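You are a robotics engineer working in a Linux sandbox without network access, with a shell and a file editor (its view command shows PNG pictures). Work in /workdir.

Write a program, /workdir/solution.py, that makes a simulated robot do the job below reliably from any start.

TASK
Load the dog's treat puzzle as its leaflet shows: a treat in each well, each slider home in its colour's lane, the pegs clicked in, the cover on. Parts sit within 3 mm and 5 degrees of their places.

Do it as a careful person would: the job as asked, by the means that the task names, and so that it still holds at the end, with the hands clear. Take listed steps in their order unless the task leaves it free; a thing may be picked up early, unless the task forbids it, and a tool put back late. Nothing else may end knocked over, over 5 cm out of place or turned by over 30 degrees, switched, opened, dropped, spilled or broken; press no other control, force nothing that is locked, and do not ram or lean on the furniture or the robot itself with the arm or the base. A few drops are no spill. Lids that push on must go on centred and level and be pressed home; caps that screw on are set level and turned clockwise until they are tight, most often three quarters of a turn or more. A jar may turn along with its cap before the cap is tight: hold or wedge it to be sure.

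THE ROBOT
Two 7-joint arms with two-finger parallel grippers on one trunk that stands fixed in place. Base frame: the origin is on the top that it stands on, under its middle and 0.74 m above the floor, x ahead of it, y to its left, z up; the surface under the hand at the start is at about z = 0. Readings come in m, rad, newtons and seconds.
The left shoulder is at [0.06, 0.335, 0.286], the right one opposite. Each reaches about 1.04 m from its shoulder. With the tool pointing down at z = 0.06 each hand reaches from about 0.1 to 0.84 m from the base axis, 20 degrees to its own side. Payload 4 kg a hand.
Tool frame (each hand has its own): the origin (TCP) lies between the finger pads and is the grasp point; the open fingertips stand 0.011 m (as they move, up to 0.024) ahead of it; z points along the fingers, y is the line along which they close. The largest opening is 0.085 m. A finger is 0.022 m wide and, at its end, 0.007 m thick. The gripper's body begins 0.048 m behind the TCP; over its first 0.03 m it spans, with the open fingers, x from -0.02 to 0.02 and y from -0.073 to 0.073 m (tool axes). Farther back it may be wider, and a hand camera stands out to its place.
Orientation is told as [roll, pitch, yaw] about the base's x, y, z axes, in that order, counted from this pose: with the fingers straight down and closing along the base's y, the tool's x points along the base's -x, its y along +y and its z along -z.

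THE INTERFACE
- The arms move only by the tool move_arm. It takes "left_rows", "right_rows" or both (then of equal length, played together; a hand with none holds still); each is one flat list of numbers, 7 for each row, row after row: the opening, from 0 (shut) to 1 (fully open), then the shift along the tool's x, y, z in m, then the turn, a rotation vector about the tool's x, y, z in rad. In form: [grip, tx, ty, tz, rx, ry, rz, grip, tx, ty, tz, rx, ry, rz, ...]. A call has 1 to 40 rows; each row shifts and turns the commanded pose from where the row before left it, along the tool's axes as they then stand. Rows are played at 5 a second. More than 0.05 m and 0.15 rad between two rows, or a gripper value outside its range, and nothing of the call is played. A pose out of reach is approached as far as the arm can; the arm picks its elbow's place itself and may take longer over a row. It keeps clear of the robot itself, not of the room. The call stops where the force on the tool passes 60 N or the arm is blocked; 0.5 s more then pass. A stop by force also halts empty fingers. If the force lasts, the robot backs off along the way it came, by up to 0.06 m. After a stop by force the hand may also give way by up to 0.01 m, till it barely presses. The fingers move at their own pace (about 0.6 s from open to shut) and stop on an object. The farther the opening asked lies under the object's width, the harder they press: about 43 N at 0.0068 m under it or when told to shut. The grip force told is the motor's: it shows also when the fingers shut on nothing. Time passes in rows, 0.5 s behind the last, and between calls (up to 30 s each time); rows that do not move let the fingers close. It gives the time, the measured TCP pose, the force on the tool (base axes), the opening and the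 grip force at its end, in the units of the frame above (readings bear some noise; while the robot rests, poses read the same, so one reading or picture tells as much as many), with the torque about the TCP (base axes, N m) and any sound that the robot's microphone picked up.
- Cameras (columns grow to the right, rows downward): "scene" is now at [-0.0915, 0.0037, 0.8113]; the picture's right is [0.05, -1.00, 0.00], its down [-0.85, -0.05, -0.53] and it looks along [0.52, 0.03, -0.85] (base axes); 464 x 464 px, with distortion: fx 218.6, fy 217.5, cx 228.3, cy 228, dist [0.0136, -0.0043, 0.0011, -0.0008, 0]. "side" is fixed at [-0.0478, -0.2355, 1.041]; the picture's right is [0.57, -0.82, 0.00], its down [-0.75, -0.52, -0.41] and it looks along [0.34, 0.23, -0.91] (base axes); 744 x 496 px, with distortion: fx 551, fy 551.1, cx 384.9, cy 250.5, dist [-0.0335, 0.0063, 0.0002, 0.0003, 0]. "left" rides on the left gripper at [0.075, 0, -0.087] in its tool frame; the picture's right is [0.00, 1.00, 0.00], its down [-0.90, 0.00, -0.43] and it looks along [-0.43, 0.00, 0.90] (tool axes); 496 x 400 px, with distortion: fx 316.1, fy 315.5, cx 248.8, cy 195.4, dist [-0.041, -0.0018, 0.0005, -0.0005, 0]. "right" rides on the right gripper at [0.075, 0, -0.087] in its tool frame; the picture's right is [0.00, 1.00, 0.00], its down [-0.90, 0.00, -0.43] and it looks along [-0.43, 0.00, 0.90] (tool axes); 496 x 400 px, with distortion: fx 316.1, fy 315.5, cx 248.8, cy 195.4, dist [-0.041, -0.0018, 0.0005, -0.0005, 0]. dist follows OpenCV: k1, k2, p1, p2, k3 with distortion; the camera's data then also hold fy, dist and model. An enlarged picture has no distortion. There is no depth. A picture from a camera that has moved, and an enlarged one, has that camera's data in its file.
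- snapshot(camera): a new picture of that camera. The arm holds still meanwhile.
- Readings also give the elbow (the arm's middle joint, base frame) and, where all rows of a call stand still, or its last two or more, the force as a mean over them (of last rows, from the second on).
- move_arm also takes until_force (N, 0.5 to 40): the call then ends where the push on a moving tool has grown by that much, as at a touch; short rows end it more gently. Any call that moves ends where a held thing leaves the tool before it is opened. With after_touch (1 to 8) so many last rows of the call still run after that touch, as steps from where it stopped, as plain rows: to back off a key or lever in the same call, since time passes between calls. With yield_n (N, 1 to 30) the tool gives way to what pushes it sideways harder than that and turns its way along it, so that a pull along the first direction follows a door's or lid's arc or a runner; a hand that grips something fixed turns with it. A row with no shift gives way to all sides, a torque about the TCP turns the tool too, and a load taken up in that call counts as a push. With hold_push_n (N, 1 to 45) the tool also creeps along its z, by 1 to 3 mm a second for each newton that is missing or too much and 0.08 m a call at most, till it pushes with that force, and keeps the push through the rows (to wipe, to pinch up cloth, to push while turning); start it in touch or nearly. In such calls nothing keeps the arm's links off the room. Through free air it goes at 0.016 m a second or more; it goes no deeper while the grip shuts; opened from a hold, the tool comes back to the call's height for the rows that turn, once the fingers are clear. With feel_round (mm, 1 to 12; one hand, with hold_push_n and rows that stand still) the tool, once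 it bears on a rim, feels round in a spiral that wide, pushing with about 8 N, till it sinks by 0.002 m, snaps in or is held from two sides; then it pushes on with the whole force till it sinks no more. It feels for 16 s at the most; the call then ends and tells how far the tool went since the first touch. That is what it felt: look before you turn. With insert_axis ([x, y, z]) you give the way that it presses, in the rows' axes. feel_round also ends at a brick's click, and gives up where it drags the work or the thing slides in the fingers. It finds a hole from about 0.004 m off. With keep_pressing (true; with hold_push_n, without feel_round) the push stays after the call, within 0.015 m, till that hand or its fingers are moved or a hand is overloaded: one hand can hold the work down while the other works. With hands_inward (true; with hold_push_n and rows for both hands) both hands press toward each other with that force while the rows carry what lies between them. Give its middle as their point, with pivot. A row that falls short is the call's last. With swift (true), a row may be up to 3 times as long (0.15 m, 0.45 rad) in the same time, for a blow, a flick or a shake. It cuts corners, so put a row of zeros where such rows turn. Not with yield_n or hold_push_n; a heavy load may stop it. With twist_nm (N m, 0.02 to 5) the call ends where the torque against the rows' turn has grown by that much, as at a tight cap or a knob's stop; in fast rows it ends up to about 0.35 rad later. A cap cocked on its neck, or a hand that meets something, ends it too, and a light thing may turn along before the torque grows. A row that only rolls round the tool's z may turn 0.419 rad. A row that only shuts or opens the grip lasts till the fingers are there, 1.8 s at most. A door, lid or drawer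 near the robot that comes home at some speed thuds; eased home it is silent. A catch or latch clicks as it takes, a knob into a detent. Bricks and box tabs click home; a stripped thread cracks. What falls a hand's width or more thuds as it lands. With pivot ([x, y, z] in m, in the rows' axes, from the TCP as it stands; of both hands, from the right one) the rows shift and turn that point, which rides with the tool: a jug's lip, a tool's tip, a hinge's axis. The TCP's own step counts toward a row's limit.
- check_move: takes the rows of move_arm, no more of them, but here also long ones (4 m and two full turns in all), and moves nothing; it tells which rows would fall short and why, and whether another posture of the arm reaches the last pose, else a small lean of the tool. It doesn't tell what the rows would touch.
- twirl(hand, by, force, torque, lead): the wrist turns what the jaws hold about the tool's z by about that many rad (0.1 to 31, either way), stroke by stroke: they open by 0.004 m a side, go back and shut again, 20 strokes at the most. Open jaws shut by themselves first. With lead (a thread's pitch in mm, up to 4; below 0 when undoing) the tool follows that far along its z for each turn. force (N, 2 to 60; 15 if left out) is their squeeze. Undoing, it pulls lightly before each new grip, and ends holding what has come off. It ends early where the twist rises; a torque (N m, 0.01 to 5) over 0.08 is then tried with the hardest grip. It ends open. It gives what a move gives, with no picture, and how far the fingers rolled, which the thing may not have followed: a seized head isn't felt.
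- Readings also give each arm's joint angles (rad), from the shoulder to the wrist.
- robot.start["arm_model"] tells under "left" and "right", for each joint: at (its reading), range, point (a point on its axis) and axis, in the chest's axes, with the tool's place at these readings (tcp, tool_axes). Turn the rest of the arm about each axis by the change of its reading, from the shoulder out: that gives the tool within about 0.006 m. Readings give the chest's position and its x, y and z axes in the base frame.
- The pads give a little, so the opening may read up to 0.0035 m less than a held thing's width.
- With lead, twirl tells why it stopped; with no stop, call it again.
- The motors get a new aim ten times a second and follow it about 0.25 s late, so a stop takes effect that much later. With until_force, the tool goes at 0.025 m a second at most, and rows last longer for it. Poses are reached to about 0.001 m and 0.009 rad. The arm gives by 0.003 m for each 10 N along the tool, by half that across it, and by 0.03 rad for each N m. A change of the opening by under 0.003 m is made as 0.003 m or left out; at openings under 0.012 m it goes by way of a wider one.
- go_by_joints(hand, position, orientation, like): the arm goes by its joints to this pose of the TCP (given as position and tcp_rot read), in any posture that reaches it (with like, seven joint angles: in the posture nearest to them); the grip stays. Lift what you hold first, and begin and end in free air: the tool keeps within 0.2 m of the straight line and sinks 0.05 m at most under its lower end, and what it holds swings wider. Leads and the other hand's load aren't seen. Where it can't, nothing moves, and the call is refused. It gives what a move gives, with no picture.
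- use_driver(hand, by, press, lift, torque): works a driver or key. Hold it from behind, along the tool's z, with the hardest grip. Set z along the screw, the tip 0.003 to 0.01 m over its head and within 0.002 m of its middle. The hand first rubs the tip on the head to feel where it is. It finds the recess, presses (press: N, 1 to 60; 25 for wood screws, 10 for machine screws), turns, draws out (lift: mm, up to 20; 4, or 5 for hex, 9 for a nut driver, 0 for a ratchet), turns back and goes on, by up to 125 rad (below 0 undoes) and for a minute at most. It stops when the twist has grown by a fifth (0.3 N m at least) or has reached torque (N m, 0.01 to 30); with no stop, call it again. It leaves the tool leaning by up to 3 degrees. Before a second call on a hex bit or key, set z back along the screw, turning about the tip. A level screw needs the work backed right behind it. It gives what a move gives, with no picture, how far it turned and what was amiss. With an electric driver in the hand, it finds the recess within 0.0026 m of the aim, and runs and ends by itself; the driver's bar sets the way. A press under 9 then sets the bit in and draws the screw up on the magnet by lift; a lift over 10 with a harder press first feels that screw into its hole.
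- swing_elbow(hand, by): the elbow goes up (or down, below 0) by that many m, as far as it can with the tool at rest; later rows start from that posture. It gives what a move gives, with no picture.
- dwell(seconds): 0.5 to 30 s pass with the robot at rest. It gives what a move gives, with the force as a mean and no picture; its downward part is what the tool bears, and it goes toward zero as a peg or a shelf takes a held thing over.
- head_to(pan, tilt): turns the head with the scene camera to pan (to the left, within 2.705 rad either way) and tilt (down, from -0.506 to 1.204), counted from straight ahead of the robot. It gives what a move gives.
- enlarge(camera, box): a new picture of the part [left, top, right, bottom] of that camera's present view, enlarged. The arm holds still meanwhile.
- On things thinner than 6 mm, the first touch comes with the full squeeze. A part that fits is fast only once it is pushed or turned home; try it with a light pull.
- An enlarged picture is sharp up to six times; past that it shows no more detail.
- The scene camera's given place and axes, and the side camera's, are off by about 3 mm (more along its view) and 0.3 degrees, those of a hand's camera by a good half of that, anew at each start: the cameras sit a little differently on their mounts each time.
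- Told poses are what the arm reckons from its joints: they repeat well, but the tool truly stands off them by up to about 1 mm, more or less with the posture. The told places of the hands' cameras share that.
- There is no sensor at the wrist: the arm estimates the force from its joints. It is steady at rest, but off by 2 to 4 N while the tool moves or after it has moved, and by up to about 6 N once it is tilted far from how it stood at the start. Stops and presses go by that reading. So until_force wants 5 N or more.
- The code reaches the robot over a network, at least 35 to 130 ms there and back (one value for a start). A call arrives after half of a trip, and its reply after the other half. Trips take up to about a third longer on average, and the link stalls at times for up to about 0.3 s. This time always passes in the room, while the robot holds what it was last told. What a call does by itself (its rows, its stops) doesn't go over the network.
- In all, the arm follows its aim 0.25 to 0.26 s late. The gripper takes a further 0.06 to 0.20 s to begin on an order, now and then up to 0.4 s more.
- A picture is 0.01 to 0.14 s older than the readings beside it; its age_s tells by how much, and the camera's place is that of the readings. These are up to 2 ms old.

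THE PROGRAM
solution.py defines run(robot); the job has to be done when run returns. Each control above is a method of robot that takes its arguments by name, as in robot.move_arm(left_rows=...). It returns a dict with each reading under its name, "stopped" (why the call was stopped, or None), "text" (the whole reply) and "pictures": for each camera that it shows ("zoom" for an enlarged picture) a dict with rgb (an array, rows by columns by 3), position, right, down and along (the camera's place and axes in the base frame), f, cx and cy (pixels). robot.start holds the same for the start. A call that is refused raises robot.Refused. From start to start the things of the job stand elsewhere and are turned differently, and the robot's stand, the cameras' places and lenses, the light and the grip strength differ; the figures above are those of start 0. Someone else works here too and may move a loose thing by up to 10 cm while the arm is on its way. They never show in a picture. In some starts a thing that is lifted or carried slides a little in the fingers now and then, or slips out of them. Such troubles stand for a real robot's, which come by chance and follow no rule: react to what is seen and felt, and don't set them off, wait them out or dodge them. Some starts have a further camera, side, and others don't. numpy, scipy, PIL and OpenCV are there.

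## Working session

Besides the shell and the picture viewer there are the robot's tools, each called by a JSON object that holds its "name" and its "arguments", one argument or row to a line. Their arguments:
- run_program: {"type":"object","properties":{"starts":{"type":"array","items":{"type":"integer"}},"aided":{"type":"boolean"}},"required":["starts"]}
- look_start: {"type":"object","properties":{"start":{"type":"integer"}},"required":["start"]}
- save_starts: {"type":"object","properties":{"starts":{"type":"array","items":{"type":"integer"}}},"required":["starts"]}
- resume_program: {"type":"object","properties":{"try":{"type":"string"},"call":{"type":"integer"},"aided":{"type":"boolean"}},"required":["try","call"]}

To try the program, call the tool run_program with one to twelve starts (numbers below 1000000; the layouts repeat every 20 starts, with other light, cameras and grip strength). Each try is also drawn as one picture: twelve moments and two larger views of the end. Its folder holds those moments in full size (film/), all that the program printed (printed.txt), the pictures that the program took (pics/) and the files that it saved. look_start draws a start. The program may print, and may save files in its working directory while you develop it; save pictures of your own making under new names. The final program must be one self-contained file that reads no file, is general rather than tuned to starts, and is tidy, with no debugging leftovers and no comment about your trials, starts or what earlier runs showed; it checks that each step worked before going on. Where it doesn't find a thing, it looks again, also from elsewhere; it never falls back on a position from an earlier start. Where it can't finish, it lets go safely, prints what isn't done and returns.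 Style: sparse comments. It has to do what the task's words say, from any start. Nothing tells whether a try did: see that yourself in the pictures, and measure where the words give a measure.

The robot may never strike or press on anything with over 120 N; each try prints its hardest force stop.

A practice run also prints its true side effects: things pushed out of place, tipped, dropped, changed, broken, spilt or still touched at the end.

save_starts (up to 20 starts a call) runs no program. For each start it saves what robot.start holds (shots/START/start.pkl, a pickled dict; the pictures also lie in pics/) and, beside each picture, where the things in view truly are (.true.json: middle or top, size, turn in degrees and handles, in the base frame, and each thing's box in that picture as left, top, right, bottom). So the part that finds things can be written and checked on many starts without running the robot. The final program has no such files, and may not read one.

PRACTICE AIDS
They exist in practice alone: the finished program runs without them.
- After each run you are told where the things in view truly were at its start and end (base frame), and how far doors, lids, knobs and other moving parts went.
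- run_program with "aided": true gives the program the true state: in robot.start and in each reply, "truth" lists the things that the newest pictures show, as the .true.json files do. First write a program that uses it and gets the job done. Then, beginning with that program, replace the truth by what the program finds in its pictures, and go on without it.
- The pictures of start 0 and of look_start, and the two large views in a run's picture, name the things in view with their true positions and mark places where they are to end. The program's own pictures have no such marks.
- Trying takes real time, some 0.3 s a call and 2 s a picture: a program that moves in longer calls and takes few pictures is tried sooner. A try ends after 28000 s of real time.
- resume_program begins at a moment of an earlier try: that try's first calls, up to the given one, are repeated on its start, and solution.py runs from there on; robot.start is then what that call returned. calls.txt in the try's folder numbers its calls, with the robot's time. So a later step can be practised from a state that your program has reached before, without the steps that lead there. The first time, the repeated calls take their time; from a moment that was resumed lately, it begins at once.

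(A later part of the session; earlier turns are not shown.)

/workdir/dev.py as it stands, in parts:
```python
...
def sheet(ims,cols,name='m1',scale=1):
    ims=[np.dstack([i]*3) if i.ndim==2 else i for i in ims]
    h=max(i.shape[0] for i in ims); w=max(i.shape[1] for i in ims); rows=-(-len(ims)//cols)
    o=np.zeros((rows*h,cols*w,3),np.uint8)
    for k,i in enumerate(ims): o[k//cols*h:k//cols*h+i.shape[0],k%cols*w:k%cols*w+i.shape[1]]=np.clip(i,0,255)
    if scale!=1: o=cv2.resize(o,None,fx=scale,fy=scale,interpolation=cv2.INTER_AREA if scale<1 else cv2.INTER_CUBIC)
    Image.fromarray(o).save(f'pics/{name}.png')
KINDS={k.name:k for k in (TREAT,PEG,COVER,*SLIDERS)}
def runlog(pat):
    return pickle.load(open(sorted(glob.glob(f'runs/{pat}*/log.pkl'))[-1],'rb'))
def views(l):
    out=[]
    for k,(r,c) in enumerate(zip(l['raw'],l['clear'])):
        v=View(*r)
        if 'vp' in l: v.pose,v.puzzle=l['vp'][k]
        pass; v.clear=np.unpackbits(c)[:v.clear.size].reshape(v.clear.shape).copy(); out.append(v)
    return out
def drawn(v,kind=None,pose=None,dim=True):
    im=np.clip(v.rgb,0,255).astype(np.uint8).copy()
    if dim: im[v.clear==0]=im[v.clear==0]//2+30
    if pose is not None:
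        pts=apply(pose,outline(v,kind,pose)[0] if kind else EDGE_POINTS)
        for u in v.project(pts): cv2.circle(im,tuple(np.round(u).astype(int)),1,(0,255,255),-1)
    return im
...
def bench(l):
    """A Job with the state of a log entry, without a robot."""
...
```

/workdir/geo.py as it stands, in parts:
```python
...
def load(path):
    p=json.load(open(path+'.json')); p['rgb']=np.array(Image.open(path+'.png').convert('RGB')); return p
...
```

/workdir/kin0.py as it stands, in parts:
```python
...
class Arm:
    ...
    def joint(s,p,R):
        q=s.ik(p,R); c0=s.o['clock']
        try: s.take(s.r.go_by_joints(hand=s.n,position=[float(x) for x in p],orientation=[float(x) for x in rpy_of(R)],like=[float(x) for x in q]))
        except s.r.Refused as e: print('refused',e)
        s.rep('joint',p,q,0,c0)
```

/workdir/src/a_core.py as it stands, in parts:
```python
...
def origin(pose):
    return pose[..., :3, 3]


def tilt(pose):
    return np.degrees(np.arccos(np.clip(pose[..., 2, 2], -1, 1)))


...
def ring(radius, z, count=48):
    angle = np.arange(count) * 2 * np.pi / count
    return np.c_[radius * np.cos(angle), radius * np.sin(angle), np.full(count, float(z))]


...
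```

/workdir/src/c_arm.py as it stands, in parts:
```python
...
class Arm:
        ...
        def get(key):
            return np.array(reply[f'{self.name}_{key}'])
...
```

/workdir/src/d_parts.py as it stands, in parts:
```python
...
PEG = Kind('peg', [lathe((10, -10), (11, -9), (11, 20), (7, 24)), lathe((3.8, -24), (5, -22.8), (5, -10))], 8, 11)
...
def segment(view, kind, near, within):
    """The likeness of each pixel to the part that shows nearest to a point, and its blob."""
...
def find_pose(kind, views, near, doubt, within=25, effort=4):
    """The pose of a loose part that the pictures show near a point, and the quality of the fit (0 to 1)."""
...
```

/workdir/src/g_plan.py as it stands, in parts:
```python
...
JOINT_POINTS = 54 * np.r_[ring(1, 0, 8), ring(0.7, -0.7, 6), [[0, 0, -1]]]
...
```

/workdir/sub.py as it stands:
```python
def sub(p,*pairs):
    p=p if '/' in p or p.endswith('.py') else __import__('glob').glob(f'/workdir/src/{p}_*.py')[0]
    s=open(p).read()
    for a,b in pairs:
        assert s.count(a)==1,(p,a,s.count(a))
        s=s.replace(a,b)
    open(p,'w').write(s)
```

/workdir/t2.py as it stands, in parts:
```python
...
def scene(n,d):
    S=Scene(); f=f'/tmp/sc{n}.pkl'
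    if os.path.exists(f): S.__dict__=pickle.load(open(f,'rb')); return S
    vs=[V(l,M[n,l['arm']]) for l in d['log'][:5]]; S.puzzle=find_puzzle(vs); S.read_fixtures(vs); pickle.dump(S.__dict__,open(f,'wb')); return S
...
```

View /workdir/runs/018_start50/film.png

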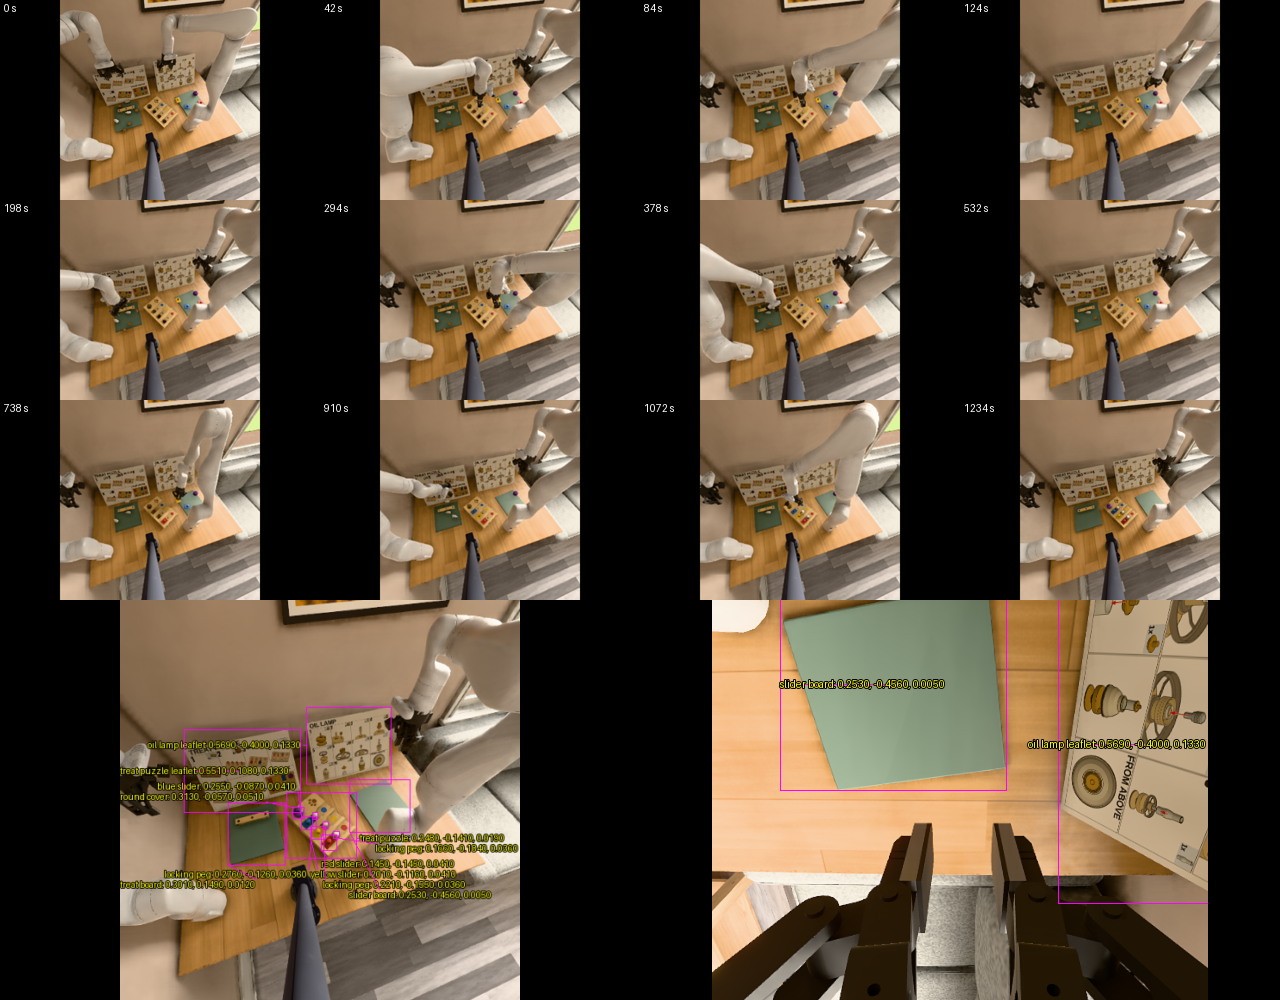

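```bash
cd /workdir && export OMP_NUM_THREADS=1 && python3 - <<'E'
from sub import sub
sub('g',("JOINT_POINTS = 54 * np.r_[","JOINT_POINTS = np.r_["),
("links = [joint[:, None] + JOINT_POINTS for joint in (elbow, (elbow + wrist) / 2, wrist)]",
 "links = [joint[:, None] + radius * JOINT_POINTS for joint, radius in ((elbow, 86), ((elbow + wrist) / 2, 58), (wrist, 62))]"),
("np.r_[ring(1, 0, 8), ring(0.7, -0.7, 6), [[0, 0, -1]]]","np.r_[ring(1, 0, 12), ring(0.7, -0.7, 6), [[0, 0, -1]]]"))
E
awk '$1<=560' runs/018_start51/notes.txt | grep -v " puzzle \| hold \|EVENT move" | cut -c1-140 | head -90; python3 - <<'E'
from dev import *
L=runlog('018_start51')
S=[l for l in L if l['tag']=='survey'][0]
sheet([drawn(v,None,S['pose']) for v in views(S)],3,scale=0.9)
E
```

```text
24 58 calibrate left [242.55  62.83  -0.  ] [-0.22  0.43 -0.39] 0.79
33 92 calibrate right [242.02  62.16  -0.  ] [2.39 1.12 0.96] 0.79
33 92 survey [242.02  62.16  -0.  ]
39 108 inspect red slider [ 417.57 -329.94   23.03] 14.69 0.99
45 123 inspect blue slider [ 227.42 -207.78   25.62] 0.00 1.06
51 137 inspect cover [ 257.44 -332.26   35.64] 0.00 0.95
57 149 inspect yellow slider [ 393.26 -193.66   25.22] 0.00 1.03
64 171 inspect peg [211.62 328.68  22.26] 89.48 0.70
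70 188 inspect peg [336.59 226.08  21.67] 89.66 0.82
76 202 inspect peg [378.03 286.61  21.17] 89.09 0.72
82 216 inspect treat [305.05 419.    19.09] 0.00 0.90
88 227 inspect treat [194.94 272.72  19.24] 0.00 0.77
95 246 inspect treat [150.5  438.05  13.76] 90.52 0.79
101 259 inspect treat [242.55 457.38  12.56] 92.28 0.55
108 281 inspect treat [ 423.51 -307.11    7.04] 0.00 0.30
118 309 inplace a treat in well 1 [4. 0. 0.] 0.00 0.27
118 309 inspect treat [144.67  93.44  26.57] 28.13 0.55
127 323 inplace a treat in well 3 [1. 4. 0.] 0.00 0.31
127 323 inspect treat [265.19 107.12  20.47] 0.00 0.54
136 335 inplace a treat in well 2 [4. 2. 0.] 0.00 0.31
136 335 inspect treat [206.1  100.42  27.87] 35.41 0.55
145 344 inplace a treat in well 4 [2.5 3.5 0. ] 0.00 0.26
145 344 inspect treat [330.66 104.32  33.04] 0.00 0.51
157 376 survey [242.14  62.59   0.  ]
163 390 inspect treat [243.18 457.76  13.28] 91.84 0.59
170 424 inspect treat [ 445.95 -358.31    1.59] 0.00 0.26
180 447 inplace a treat in well 3 [1.5 4.  0. ] 0.00 0.32
180 447 inspect treat [268.29 106.72  27.38] 37.37 0.57
190 463 inplace a treat in well 1 [1.5 4.  0. ] 0.00 0.26
190 463 inspect treat [144.8   93.02  22.68] 50.43 0.57
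199 476 inplace a treat in well 2 [4. 2. 0.] 0.00 0.33
199 476 inspect treat [206.24 100.25  27.57] 33.34 0.54
208 489 inplace a treat in well 4 [4. 1. 0.] 0.00 0.26
208 489 inspect treat [329.44 107.7   39.55] 0.00 0.54
220 519 survey [242.09  62.28   0.  ]
227 541 inspect treat [243.31 457.52  13.45] 92.13 0.71
227 541 plan a treat in well 1 0.00 2.67 []
232 567 pregrasp right 0.00 [ 0.77 -0.32  0.13] 1.00
235 571 gripped 24.80 35.70 [-1.7 -0.6  2.1] [-0.21 -0.5   0.8 ]
245 581 down False [-0.45  0.89 -0.3 ] [-0.7  0.4  0.5] 0 0
255 608 inplace a treat in well 1 [0.  0.5 0. ] 0.00 1.24
255 608 plan a treat in well 2 0.43 3.50 []
258 615 pregrasp left 0.00 [-0.45  0.25  0.17] 0.99
261 619 gripped 24.50 36.00 [ 0.7 -1.5  4.2] [-0.2   0.25  0.16]
274 638 down False [-0.   -0.56 -0.05] [ 1.6 -2.6  2.3] 0 0
283 647 inplace a treat in well 2 [-1. -0. -0.] 0.00 1.46
283 647 plan a treat in well 3 6.00 inf [np.float64(10.946685658226615)]
288 662 pregrasp right 36.00 [ 1.17 -0.4   0.02] 0.14
288 662 SETBACK the treat is not where it was
302 687 survey [241.98  61.95   0.  ]
310 710 inspect red slider [ 417.29 -329.8    23.14] 14.47 0.95
316 725 inspect blue slider [ 227.46 -207.59   25.93] 0.00 1.08
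322 743 inspect cover [ 257.53 -332.23   35.29] 0.00 0.95
328 755 inspect yellow slider [ 393.15 -193.53   25.55] 0.00 1.04
335 779 inspect peg [334.26 224.87  21.53] 90.22 0.85
341 793 inspect peg [374.9  284.11  21.44] 90.66 0.79
347 811 inspect peg [209.86 328.36  22.45] 90.70 0.72
354 827 inspect treat [301.46 532.08  13.36] 87.98 0.76
360 841 inspect treat [151.18 437.82  14.83] 91.54 0.71
360 841 plan a treat in well 3 4.11 inf [np.float64(8.34516737074722)]
365 860 pregrasp right 54.00 [-0.24 -0.97 -0.03] 0.94
368 864 gripped 24.50 36.00 [-2.   1.5  2.2] [-0.64 -0.12 -0.6 ]
385 899 inspect treat [264.28 244.17  19.27] 0.00 0.84
385 899 plan a treat in well 3 0.00 2.72 []
390 917 pregrasp right 0.00 [ 0.38 -0.42  0.09] 1.00
393 921 gripped 24.50 35.00 [-1.5  0.9  1.6] [0.14 0.05 0.74]
403 931 down False [ 0.09 -0.37 -0.24] [-1.6 -0.1  1.8] 0 0
412 954 inplace a treat in well 3 [-1.  -0.5  0. ] 0.00 1.58
412 954 plan a treat in well 4 8.43 inf [np.float64(15.081118926076943)]
415 962 pregrasp left 36.00 [-1.35  0.49  0.29] 0.85
418 966 gripped 0.00 25.50 [ 5.3 -1.1  8.8] [ 1.49 -0.31  2.64]
419 968 SETBACK the treat is not gripped well
434 997 survey [242.15  62.51   0.  ]
441 1018 inspect red slider [ 417.46 -329.87   23.14] 14.64 0.96
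447 1034 inspect blue slider [ 227.22 -207.72   25.86] 0.00 1.04
453 1052 inspect cover [ 257.68 -332.25   35.6 ] 0.00 0.97
459 1064 inspect yellow slider [ 393.29 -193.58   25.68] 0.00 1.05
467 1089 inspect peg [209.81 328.21  22.92] 91.88 0.63
473 1106 inspect peg [374.8  284.15  21.29] 89.85 0.76
479 1120 inspect peg [334.19 224.93  21.54] 90.05 0.82
486 1139 inspect treat [142.06 445.17  13.83] 87.89 0.78
486 1139 plan a treat in well 4 4.63 inf [np.float64(12.199832675833656)]
489 1152 pregrasp left 36.00 [-0.3   0.17  0.36] 0.89
492 1156 gripped 24.00 35.90 [ 3.2 -1.3  2.6] [-0.3  -0.01  0.27]
510 1195 inspect treat [265.06 244.52  19.07] 0.00 0.90
510 1195 plan a treat in well 4 0.03 4.17 []
515 1219 pregrasp right 0.00 [-0.14 -0.55  0.12] 0.99
518 1223 gripped 24.50 36.00 [-2.2 -0.1  2.5] [-0.82  0.23  0.01]
530 1231 down False [-0.31  0.12 -0.42] [-1.4  1.4  0.9] 0 0
539 1252 inplace a treat in well 4 [-1.5 -0.   0. ] 0.00 1.54
```

View /workdir/pics/m1.png

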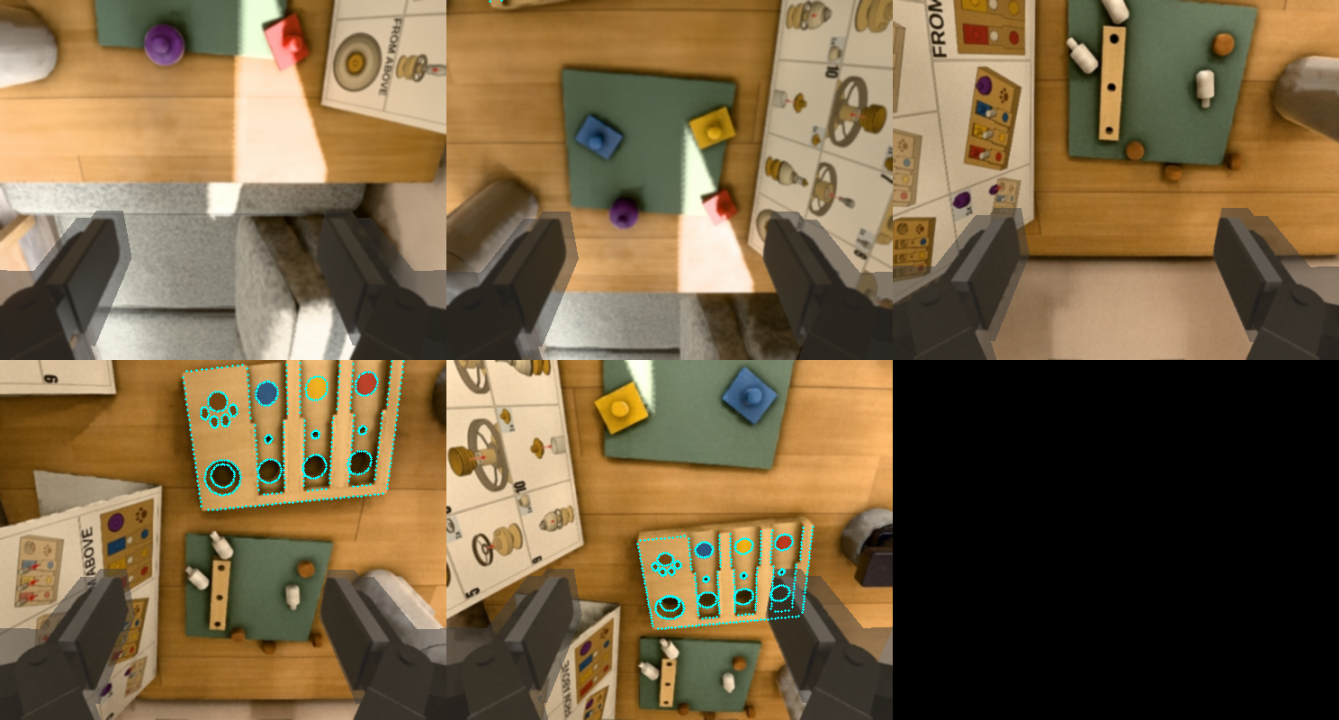

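```bash
cd /workdir && export OMP_NUM_THREADS=1 && awk '$1>=690' runs/018_start52/notes.txt | grep -v " puzzle \|EVENT move" | cut -c1-140 | head -70; python3 - <<'E'
from dev import *
L=runlog('018_start52')
S=[l for l in L if l['tag']=='inspect' and l['kind']=='peg' and l['call']>700][:4]
for l in S: print(l['call'],l['line'],[ (t['centre'],t['tilt'],t['yaw']) for t in l['truth'] if 'peg' in t['name']])
sheet([drawn(v,PEG,l['pose']) for l in S for v in views(l)],3,scale=0.7)
E
```

```text
692 1368 down False [0.15 0.02 1.42] [ 2.3 -0.4  4.4] -1 0
701 1378 inplace the peg behind the red slider [ 1.3  -0.5   7.46] 2.80 0.79
706 1386 touch True [0.73 0.13 5.42] [ 1.4 -0.9  0.5] 
707 1388 pressed 15 None [0.23 1.03 0.32] [ 0.8  3.  15.4] [-235.87  190.23] heard: snap
709 1390 plan the peg behind the yellow slider 0.36 inf [np.float64(4.4653123111260795)]
714 1405 pregrasp right 0.00 [-3.34  0.31  0.09] 0.87
717 1409 gripped 21.20 39.50 [2.3 3.6 1.9] [0.37 0.43 0.63]
720 1411 hold [-0.19 -0.04 -0.54] [ 0.  0. -0.] 0.65
734 1449 inspect peg [154.18 165.36  11.96] 88.21 0.59
734 1449 SETBACK the peg is not seen well
747 1478 survey [284.85  48.93   0.  ]
754 1501 inspect cover [ 327.03 -283.1    34.97] 0.00 1.02
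767 1546 inspect peg [457.06 388.1   12.03] 89.01 0.62
773 1564 inspect peg [154.12 164.15  11.28] 87.61 0.70
791 1616 survey [284.91  48.41   0.  ]
798 1631 inspect peg [456.32 387.68  11.06] 87.91 0.61
822 1692 survey [284.93  49.28   0.  ]
829 1712 inspect peg [457.04 387.3   13.33] 94.57 0.62
836 1748 inspect peg [  43.4  -456.98   43.66] 0.00 0.05
836 1748 plan the peg behind the yellow slider 0.31 4.72 []
843 1769 pregrasp left 48.00 [ 1.13  0.47 -0.49] 0.90
849 1775 gripped 21.60 39.90 [ -0.9 -11.   20.9] [ 0.1  -2.81  2.28]
852 1777 hold [-0.07  1.24  4.22] [-0.04  0.19  0.  ] 0.77
857 1789 hold [ 0.55 -0.94  7.45] [-0.01 -0.19  0.  ] 0.64
860 1791 hold [ 0.4  -0.69  7.62] [-0.01 -0.51 -0.  ] 0.73
862 1794 down True [0.05 0.19 8.28] [1.5 1.4 2.4] 0 0
864 1795 hold [ 0.47 -0.76  7.59] [-0.01 -0.49  0.  ] 0.73
867 1799 down True [-0.04 -0.53  2.75] [4.1 3.3 2.4] 0 0
876 1809 inplace the peg behind the yellow slider [ 1.37 -0.15  8.63] 3.18 0.81
881 1817 touch True [0.61 0.46 4.72] [1.4 2.5 0.9] 
882 1819 pressed 15 None [0.71 0.26 4.32] [ 0.3  4.1 16.3] [-228.29  251.06] 
884 1822 touch True [0.31 0.36 4.52] [-0.4 -0.4  0.9] 
885 1824 pressed 22 None [-0.39  1.26  0.52] [ 0.8  5.2 21.9] [-228.29  251.06] heard: snap
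887 1826 SETBACK no peg is found
900 1854 survey [284.4  49.6   0. ]
908 1878 inspect cover [ 327.01 -283.19   34.89] 0.00 1.01
915 1902 inspect peg [456.29 388.53  11.98] 86.23 0.61
940 1965 survey [284.48  49.04   0.  ]
946 1983 inspect peg [456.59 387.79  11.93] 88.71 0.61
959 2026 inspect peg [ 129.16 -479.33  -12.06] 0.00 0.09
970 2046 survey [284.43  49.96   0.  ]
977 2064 inspect peg [457.87 383.67  19.96] 120.54 0.59
984 2100 inspect peg [  -6.62 -485.33  -50.39] 0.00 -0.03
996 2125 SETBACK no peg is found
1007 2152 survey [284.16  49.43   0.  ]
1014 2176 inspect cover [ 326.91 -282.93   34.64] 0.00 0.99
1021 2200 inspect peg [456.65 387.84  12.22] 88.84 0.63
1021 2200 plan the peg behind the blue slider 1.77 3.30 []
1026 2224 pregrasp right 54.00 [-1.92 -1.22 -0.13] 0.67
1030 2229 gripped 21.60 39.80 [ 1.2  4.1 -1.4] [ 0.72 -0.45  0.88]
1033 2231 hold [0.2  0.02 0.21] [0.   0.04 0.  ] 0.76
1036 2238 hold [ 0.41 -0.09  1.06] [ 0.01  0.12 -0.  ] 0.67
1039 2240 hold [1.39 0.63 0.65] [ 0.01 -0.25  0.  ] 0.73
1041 2244 down False [-0.49  0.04  0.38] [1.7 1.9 4.3] 0 0
1050 2253 inplace the peg behind the blue slider [0.28 0.18 7.21] 0.11 0.80
1055 2261 touch True [0.78 0.44 4.32] [-0.3  2.2  0.2] 
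1056 2264 pressed 15 None [-0.32 -1.56  0.12] [ 1.6 -3.2 16.2] [-218.42 -347.26] heard: snap
1058 2266 plan the cover on 0.27 0.52 []
1061 2275 pregrasp right 0.00 [ 0.23 -0.14  0.28] 0.98
1064 2279 gripped 15.60 39.80 [3.6 1.4 1.9] [ 0.15 -0.83 -0.05]
1067 2280 hold [0.04 0.15 0.65] [ 0.01 -0.56 -0.  ] 0.78
1069 2284 hold [0.3  0.27 0.71] [ 0.01 -0.27  0.  ] 0.81
1072 2286 hold [0.23 0.73 0.83] [-0.01 -0.2   0.  ] 0.86
1074 2288 down False [ 0.67  0.62 -0.44] [2.4 1.5 1.3] 0 0
1083 2300 inplace the cover on [-0.1   0.49 -0.16] 0.13 1.20
1088 2307 touch False [ 0.39 -0.06  0.02] [1.5 0.6 4.2] 
1089 2310 pressed 15 None [ 0.29 -0.06 -0.08] [ 0.8  0.4 13.6] [-253.61 -277.16] 
1098 2320 inplace the cover on [ 0.23 -0.32  0.02] 0.16 1.17
734 inspect peg [154.18 165.36  11.96] 88.21 0.59 [([0.455, 0.387, 0.011], 90, 136.0), ([0.152, 0.163, 0.011], 90, -60.0), ([0.294, 0.139, 0.036], 2, -71.0)]
767 inspect peg [457.06 388.1   12.03] 89.01 0.62 [([0.455, 0.387, 0.011], 90, 136.0), ([0.152, 0.163, 0.011], 90, -60.0), ([0.294, 0.139, 0.036], 2, -71.0)]
773 inspect peg [154.12 164.15  11.28] 87.61 0.70 [([0.455, 0.387, 0.011], 90, 136.0), ([0.152, 0.163, 0.011], 90, -60.0), ([0.294, 0.139, 0.036], 2, -71.0)]
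798 inspect peg [456.32 387.68  11.06] 87.91 0.61 [([0.455, 0.387, 0.011], 90, 136.0), ([0.152, 0.163, 0.011], 90, -60.0), ([0.294, 0.139, 0.036], 2, -71.0)]
```

View /workdir/pics/m1.png

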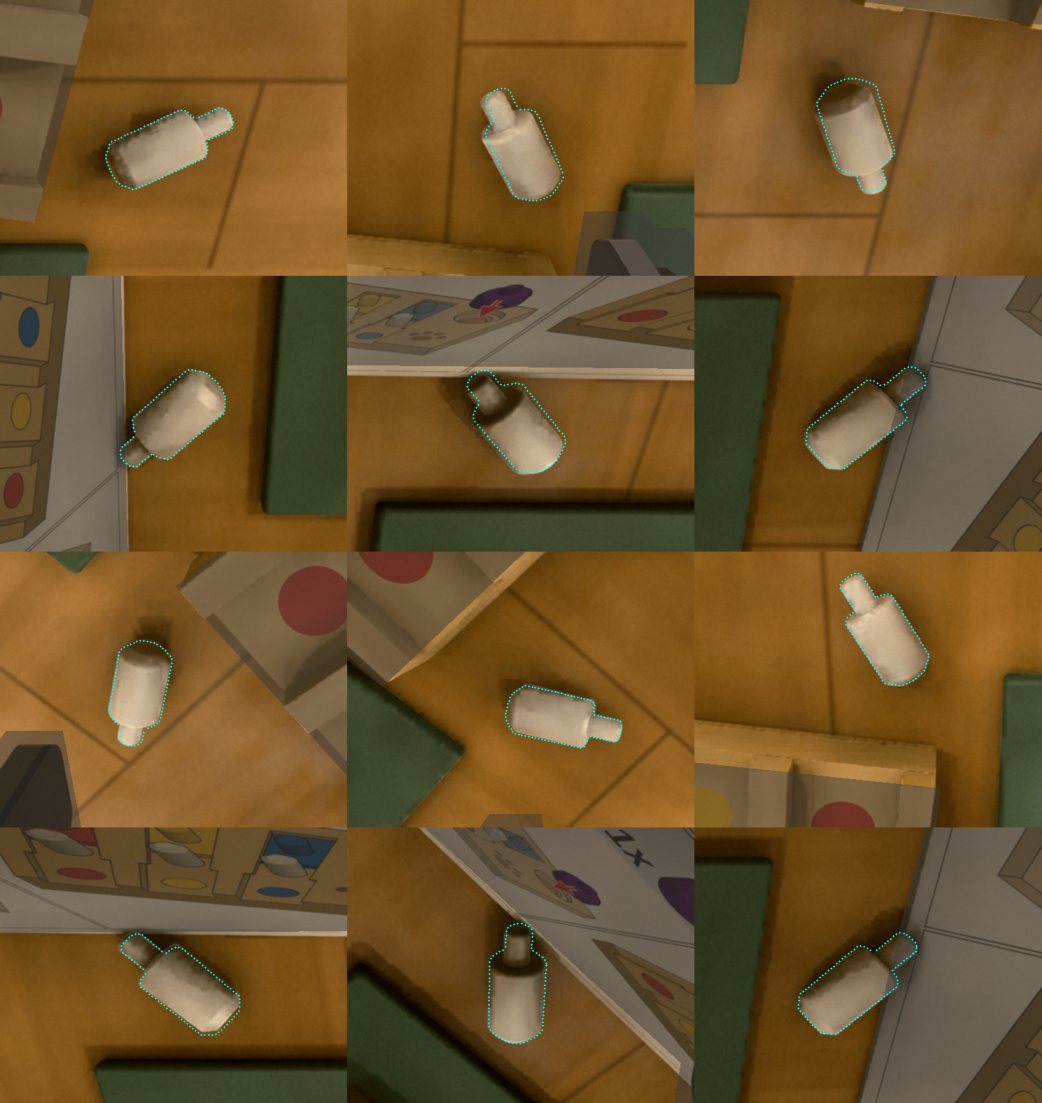

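```bash
cd /workdir && export OMP_NUM_THREADS=1 && grep -h calibrate runs/018_start5*/notes.txt | cut -c1-100; cat > t17.py <<'E'
from dev import *
import sys
NAME={'treat':'dog treat','peg':'peg','cover':'cover'}
rows=[]
for d in sorted(g for p in sys.argv[1:] for g in glob.glob(f'runs/{p}*')):
  L=pickle.load(open(d+'/log.pkl','rb'))
  for l in L:
    if l['tag']=='inspect' and l['truth'] is not None:
        k=l['kind']; c=[t for t in l['truth'] if NAME.get(k,k) in t['name']]
        c=min(c,key=lambda t:norm(1000*np.array(t['centre'])-origin(l['pose'])),default=None)
        e=origin(l['pose'])-1000*np.array(c['centre']) if c else np.full(3,99.)
        rows.append((d[5:],l['call'],k,float(l['line'].split()[-1]),e,float(tilt(l['pose'])),c and c['tilt']))
        if norm(e)>6 or rows[-1][3]<0.72: 
            if rows[-1][3]>0.35: print(*rows[-1][:4],e.round(1),round(rows[-1][5]),rows[-1][6])
for d in sorted({r[0] for r in rows}):
    E=np.array([r[4] for r in rows if r[0]==d and norm(r[4])<6 and r[2] in('peg','treat')]); print(d,len(E),E.mean(0).round(1),E.std(0).round(1),'q peg',np.round(np.median([r[3] for r in rows if r[0]==d and r[2]=='peg' and norm(r[4])<6]),2))
E
python3 t17.py 017 018
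```

```text
24 52 calibrate left [ 251.38 -142.1    -0.  ] [-1.12 -0.9  -4.32] 0.75
33 84 calibrate right [ 249.7  -140.55    0.  ] [-0.34  0.73  0.89] 0.77
24 58 calibrate left [242.55  62.83  -0.  ] [-0.22  0.43 -0.39] 0.79
33 92 calibrate right [242.02  62.16  -0.  ] [2.39 1.12 0.96] 0.79
24 60 calibrate left [284.36  47.82   0.  ] [ 1.04 -0.42  0.48] 0.81
33 94 calibrate right [281.71  47.31  -0.  ] [ 1.55  0.24 -1.07] 0.80
24 53 calibrate left [311.32 -55.7   -0.  ] [ 0.39  0.49 -1.41] 0.75
33 85 calibrate right [310.5  -57.28   0.  ] [-0.99  1.01  1.04] 0.78
24 55 calibrate left [ 301.78 -144.81   -0.  ] [-0.17 -0.04 -1.94] 0.82
33 88 calibrate right [ 305.48 -143.21   -0.  ] [-1.5  -0.71 -0.51] 0.81
24 60 calibrate left [316.16  -5.24  -0.  ] [-0.66  2.41 -1.9 ] 0.77
33 93 calibrate right [315.42  -5.6   -0.  ] [-0.17  1.39  0.24] 0.80
24 52 calibrate left [302.5  -44.81   0.  ] [-0.1   0.02  0.56] 0.81
33 84 calibrate right [300.93 -44.87   0.  ] [-0.89  0.16  0.26] 0.81
24 61 calibrate left [280.21  -0.21  -0.  ] [ 0.33  1.27 -1.05] 0.79
33 94 calibrate right [279.25  -1.92  -0.  ] [ 0.53  1.45 -0.9 ] 0.79
24 52 calibrate left [269.91   0.67   0.  ] [-0.02  1.27  2.56] 0.80
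33 85 calibrate right [268.66  -0.41   0.  ] [ 0.66 -1.02  0.4 ] 0.80
24 51 calibrate left [312.79  55.1    0.  ] [-1.16  0.81  1.01] 0.79
33 85 calibrate right [314.13  55.85  -0.  ] [ 0.33 -1.21 -1.96] 0.78
018_start51 64 peg 0.7 [ 0.6 -0.3  1.3] 89 90
018_start51 101 treat 0.55 [ 0.5  0.4 -0.4] 92 90
018_start51 118 treat 0.55 [ -50.3 -178.6    8.6] 28 0
018_start51 127 treat 0.54 [  70.2 -164.9    2.5] 0 0
018_start51 136 treat 0.55 [  11.1 -171.6    9.9] 35 0
018_start51 145 treat 0.51 [ 135.7 -167.7   15. ] 0 0
018_start51 163 treat 0.59 [1.2 0.8 0.3] 92 90
018_start51 180 treat 0.57 [  73.3 -165.3    9.4] 37 0
018_start51 190 treat 0.57 [ -50.2 -179.     4.7] 50 0
018_start51 199 treat 0.54 [  11.2 -171.7    9.6] 33 0
018_start51 208 treat 0.54 [ 134.4 -164.3   21.5] 0 0
018_start51 227 treat 0.71 [1.3 0.5 0.5] 92 90
018_start51 360 treat 0.71 [ 1.2 -0.2  1.8] 92 90
018_start51 467 peg 0.63 [0.8 0.2 1.9] 92 90
018_start52 70 peg 0.61 [1.7 0.7 0.5] 89 90
018_start52 76 peg 0.7 [ 2.   1.6 -0.3] 90 89
018_start52 109 treat 0.68 [1.2 1.3 0.7] 0 0
018_start52 115 treat 0.67 [-0.5  1.   0.9] 41 42
018_start52 140 peg 0.67 [2.  0.4 0.2] 90 90
018_start52 412 peg 0.62 [1.3 1.4 1.2] 93 89
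018_start52 418 peg 0.6 [ 2.9 -2.3  8. ] 117 90
018_start52 456 peg 0.58 [ 4.3 -4.1  8.2] 119 90
018_start52 653 peg 0.66 [0.5 0.7 2.9] 89 90
018_start52 734 peg 0.59 [2.2 2.4 1. ] 88 90
018_start52 767 peg 0.62 [2.1 1.1 1. ] 89 90
018_start52 773 peg 0.7 [2.1 1.2 0.3] 88 90
018_start52 798 peg 0.61 [1.3 0.7 0.1] 88 90
018_start52 829 peg 0.62 [2.  0.3 2.3] 95 90
018_start52 915 peg 0.61 [1.3 1.5 1. ] 86 90
018_start52 946 peg 0.61 [1.6 0.8 0.9] 89 90
018_start52 977 peg 0.59 [ 2.9 -3.3  9. ] 121 90
018_start52 1021 peg 0.63 [1.6 0.8 1.2] 89 90
018_start54 100 treat 0.71 [-1.  -1.8  0.2] 0 0
018_start57 373 treat 0.36 [  95.8 -234.6   -6.3] 73 139
017_start45 10 [ 1.5 -1.4  0.3] [0.4 0.4 0.3] q peg 0.86
017_start46 10 [0.2 1.8 0.4] [0.3 0.3 0.3] q peg 0.83
017_start48 12 [-1.5 -0.9  0.4] [0.3 0.3 0.1] q peg 0.82
017_start49 15 [ 0.3 -0.8  0.6] [0.3 0.3 0.2] q peg 0.83
018_start50 10 [ 2.1 -0.   0.3] [0.2 0.3 0.3] q peg 0.87
018_start51 22 [0.9 0.3 0.8] [0.3 0.4 0.6] q peg 0.76
018_start52 21 [1.6 1.1 1. ] [0.7 0.6 0.8] q peg 0.62
018_start53 11 [0.3 1.4 0.4] [0.3 0.2 0.2] q peg 0.9
018_start54 11 [-1.6 -1.6  0.2] [0.4 0.2 0.2] q peg 0.79
018_start55 11 [ 1.  -0.4  0.9] [0.2 0.4 0.4] q peg 0.87
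018_start56 9 [1.5 0.4 0.1] [0.3 0.2 0.2] q peg 0.88
018_start57 25 [-0.   1.2  0.5] [0.4 0.3 0.4] q peg 0.93
018_start58 9 [0.3 0.7 0.5] [0.5 0.6 0.3] q peg 0.8
018_start59 10 [-1.1 -0.5  0.8] [0.4 0.3 0.3] q peg 0.84
```

```bash
cd /workdir && export OMP_NUM_THREADS=1 && python3 - <<'E'
from dev import *
L=runlog('018_start52')
S=[l for l in L if l['tag']=='inspect' and l['call'] in (418,977,734)]
ims=[]
for l in S:
    for v in views(l):
        lk,blob=segment(v,PEG,origin(l['pose']),25)
        ims+=[drawn(v,PEG,l['pose']),np.dstack([(lk+1)*127,blob*100+(lk+1)*60,(lk+1)*127]),v.saturation*255]
    print(l['line'])
sheet(ims[:27],9,scale=0.4)
E
```

```text
inspect peg [457.93 384.71  19.04] 116.51 0.60
inspect peg [154.18 165.36  11.96] 88.21 0.59
inspect peg [457.87 383.67  19.96] 120.54 0.59
```

View /workdir/pics/m1.png

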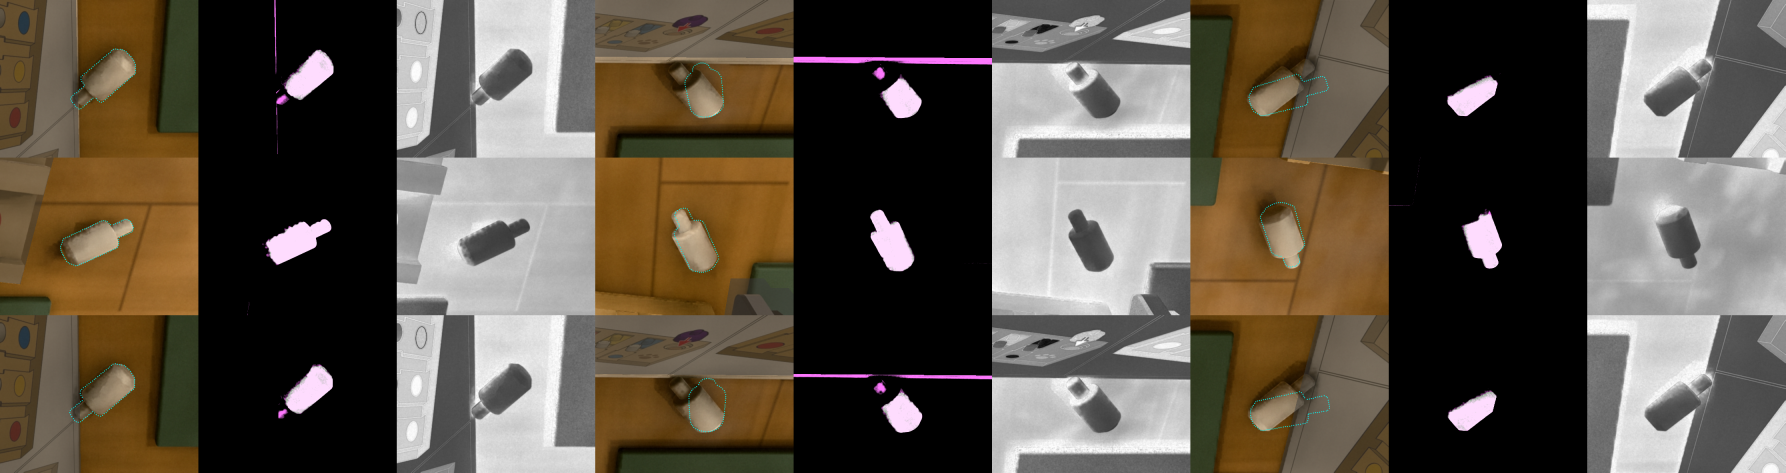

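```bash
cd /workdir && export OMP_NUM_THREADS=1 && python3 - <<'E'
from sub import sub
sub('f',("+ 0.15 * (not resting and not on_step)","+ (0 if resting else 0.05 if on_step else 0.15)"))
E
cat > t18.py <<'E'
from dev import *
import sys
NAME={'treat':'dog treat','peg':'peg','cover':'cover'}
for d in sorted(g for p in sys.argv[1:] for g in glob.glob(f'runs/{p}*')):
  L=pickle.load(open(d+'/log.pkl','rb'))
  for l in L:
    if l['tag']=='inspect' and l['truth'] is not None and l['raw']:
        q0=float(l['line'].split()[-1]); t0=float(tilt(l['pose']))
        if q0<0.4 or (q0>0.75 and min(abs(t0-a) for a in (0,90,180))<3): continue
        k=l['kind']; c=[t for t in l['truth'] if NAME.get(k,k) in t['name']]
        c=min(c,key=lambda t:norm(1000*np.array(t['centre'])-origin(l['pose'])),default=None)
        if not c: continue
        J=bench(l); p,q=find_pose(KINDS[k],views(l),origin(l['pose']),J.scene.doubt)
        e=origin(p)-1000*np.array(c['centre'])
        flag='***' if norm(e)>3.5 or min(abs(tilt(p)-c['tilt']),abs(180-tilt(p)-c['tilt']))>6 else ''
        if flag or q<0.66: print(d[5:],l['call'],k,'old',q0,round(t0),'new %.2f'%q,round(float(tilt(p))),'true',c['tilt'],e.round(1),flag,flush=True)
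E
(timeout 550 python3 t18.py 018_start50 018_start51 018_start52 018_start53 > /tmp/a.out &  timeout 550 python3 t18.py 017 018_start5[4-9] > /tmp/b.out; wait); cat /tmp/a.out /tmp/b.out
```

```text
018_start51 101 treat old 0.55 92 new 0.57 89 true 90 [ 0.5  0.2 -0.3] 
018_start51 118 treat old 0.55 28 new 0.54 0 true 0 [ -53.8 -177.3   17.3] ***
018_start51 127 treat old 0.54 0 new 0.54 0 true 0 [  70.3 -164.9    2.6] ***
018_start51 136 treat old 0.55 35 new 0.52 0 true 0 [   7.1 -172.3   16.4] ***
018_start51 145 treat old 0.51 0 new 0.51 0 true 0 [ 128.3 -162.4   15.7] ***
018_start51 163 treat old 0.59 92 new 0.60 93 true 90 [1.1 0.7 0.3] 
018_start51 180 treat old 0.57 37 new 0.52 37 true 0 [  73.3 -165.2    9.4] ***
018_start51 190 treat old 0.57 50 new 0.55 0 true 0 [ -49.  -176.7    9.6] ***
018_start51 199 treat old 0.54 33 new 0.50 0 true 0 [   7.3 -172.3   16.6] ***
018_start51 208 treat old 0.54 0 new 0.50 33 true 0 [ 135.6 -156.1    8.2] ***
018_start51 467 peg old 0.63 92 new 0.63 92 true 90 [0.7 0.1 1.9] 
018_start52 70 peg old 0.61 89 new 0.61 89 true 90 [1.8 0.9 0.5] 
018_start52 115 treat old 0.67 41 new 0.66 43 true 42 [-0.5  1.2  1. ] 
018_start52 412 peg old 0.62 93 new 0.62 93 true 89 [1.3 1.5 1.2] 
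018_start52 418 peg old 0.6 117 new 0.59 87 true 90 [1.4 1.2 1.3] 
018_start52 456 peg old 0.58 119 new 0.58 93 true 90 [2.2 0.2 1.1] 
018_start52 734 peg old 0.59 88 new 0.60 87 true 90 [2.1 2.4 0.7] 
018_start52 767 peg old 0.62 89 new 0.61 89 true 90 [2.  1.1 1. ] 
018_start52 798 peg old 0.61 88 new 0.59 89 true 90 [1.2 0.8 0.3] 
018_start52 829 peg old 0.62 95 new 0.62 89 true 90 [1.8 0.8 0.9] 
018_start52 915 peg old 0.61 86 new 0.58 87 true 90 [1.2 1.5 1. ] 
018_start52 946 peg old 0.61 89 new 0.61 88 true 90 [1.5 0.9 1. ] 
018_start52 977 peg old 0.59 121 new 0.58 87 true 90 [1.2 1.1 0.7] 
018_start52 1021 peg old 0.63 89 new 0.63 89 true 90 [1.6 0.7 1.3] 
018_start57 261 treat old 0.82 17 new 0.79 0 true 20 [ 0.7  0.8 -0.3] ***
```

```bash
cd /workdir && for s in "57 176 190" "57 280 295" "57 360 412" "57 755 768" "53 430 442" "52 345 359" "52 836 852"; do set -- $s; echo "-- $s"; awk -v a=$2 -v b=$3 '$1>=a && $1<=b' runs/018_start$1/notes.txt | grep -v " puzzle " | cut -c1-130; done
```

```text
-- 57 176 190
181 384 inplace a treat in well 2 [-0.5  1.   0. ] 0.00 1.57
181 384 plan a treat in well 3 1.94 5.68 []
184 391 pregrasp left 8.00 [ 0.25 -0.11  0.16] 1.00
187 395 gripped 24.90 35.70 [ 0.3 -1.4  0. ] [ 0.87 -0.53 -0.32]
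189 397 EVENT move_arm stopped in row 2 (left hand): the held thing left the tool; the commanded pose is now the measured one 
189 397 SETBACK the treat slipped out
-- 57 280 295
282 604 inspect treat [263.41 291.99  18.3 ] 0.00 0.98
282 604 plan a treat in well 3 0.04 2.69 []
287 618 pregrasp right 0.00 [-0.29 -1.18  0.02] 1.00
290 622 gripped 23.90 35.40 [ 1.1 -0.1  0.7] [0.19 0.2  0.12]
293 624 hold [-0.09 -0.83 -0.02] [ 0.   -0.06 -0.  ] 0.82
294 633 EVENT go_by_joints stopped (right hand): the held thing left the tool; the commanded pose is now the measured one 
294 633 SETBACK stopped (right hand): the held thing left the tool; the commanded pose is now the measured one
-- 57 360 412
366 799 inspect treat [664.06 599.58  -0.14] 112.97 0.17
373 817 inspect treat [ 425.83 -218.58   13.74] 72.53 0.36
381 849 inspect treat [-17.23  79.02  -0.14] 0.00 0.22
390 863 inplace a treat in well 3 [ 1.5 -2.   0. ] 0.00 0.99
394 870 EVENT move_arm stopped in row 7 (left hand): the force on the tool changed by as much as was asked; the commanded pose now
395 871 EVENT move_arm stopped in row 3 (left hand): the force on the tool changed by as much as was asked; the commanded pose now
395 871 ontreat True [ 1.02 -1.67  5.12] [-0.7 -1.2  1.7]
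396 873 dragged None [1.52 0.53 4.52] [ 0.3 -1.9  7.3]
404 880 inplace a treat in well 3 [ 2.  -0.5  0. ] 0.00 0.93
408 887 EVENT move_arm stopped in row 7 (left hand): the force on the tool changed by as much as was asked; the commanded pose now
409 888 EVENT move_arm stopped in row 3 (left hand): the force on the tool changed by as much as was asked; the commanded pose now
409 888 ontreat True [ 1.34 -1.48  4.32] [ 0.4 -2.9  1.2]
410 890 dragged None [ 0.24  0.22 -5.28] [ 0.1 -3.2  2.7]
-- 57 755 768
755 1516 plan the peg behind the yellow slider 2.09 4.67 []
759 1526 pregrasp left 48.00 [ 0.01 -0.26  0.21] 0.81
762 1530 gripped 21.70 35.60 [ 2.7 -3.2  1.8] [0.28 0.08 0.08]
765 1532 hold [-0.4  -0.68 -1.37] [-0.01  0.36  0.  ] 0.80
766 1536 refused left [-13.29  22.    -0.52 135.62  48.59  13.92  -4.18] [ 21.44  24.72   0.   136.92 105.16 -43.29 -27.22] it fou
767 1538 EVENT go_by_joints stopped (left hand): the held thing left the tool; the commanded pose is now the measured one 
767 1538 SETBACK stopped (left hand): the held thing left the tool; the commanded pose is now the measured one
-- 53 430 442
433 809 pregrasp right 48.00 [-0.81 -2.55  0.04] 1.00
436 813 gripped 21.60 30.80 [-0.2  0.2  1.2] [-0.84 -0.11  0.04]
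439 815 hold [0.09 0.04 0.25] [-0.03  0.03  0.  ] 0.79
441 821 EVENT go_by_joints stopped (right hand): the held thing left the tool; the commanded pose is now the measured one heard: t
441 821 SETBACK stopped (right hand): the held thing left the tool; the commanded pose is now the measured one
-- 52 345 359
346 716 inspect red slider [ 213.98 -268.11   24.82] 0.00 1.08
346 716 plan the red slider home 0.00 0.93 []
351 732 pregrasp left 0.00 [2.66 0.77 0.1 ] 1.15
354 736 gripped 17.90 40.00 [ 3.6 -1.1  1.7] [-0.34 -0.26  0.48]
357 738 hold [-0.18 -0.57 -0.13] [ 0.   -0.2  -0.19] 0.93
358 740 EVENT go_by_joints stopped (left hand): the held thing left the tool; the commanded pose is now the measured one 
358 740 SETBACK stopped (left hand): the held thing left the tool; the commanded pose is now the measured one
-- 52 836 852
836 1748 inspect peg [  43.4  -456.98   43.66] 0.00 0.05
836 1748 plan the peg behind the yellow slider 0.31 4.72 []
843 1769 pregrasp left 48.00 [ 1.13  0.47 -0.49] 0.90
849 1775 gripped 21.60 39.90 [ -0.9 -11.   20.9] [ 0.1  -2.81  2.28]
852 1777 hold [-0.07  1.24  4.22] [-0.04  0.19  0.  ] 0.77
```

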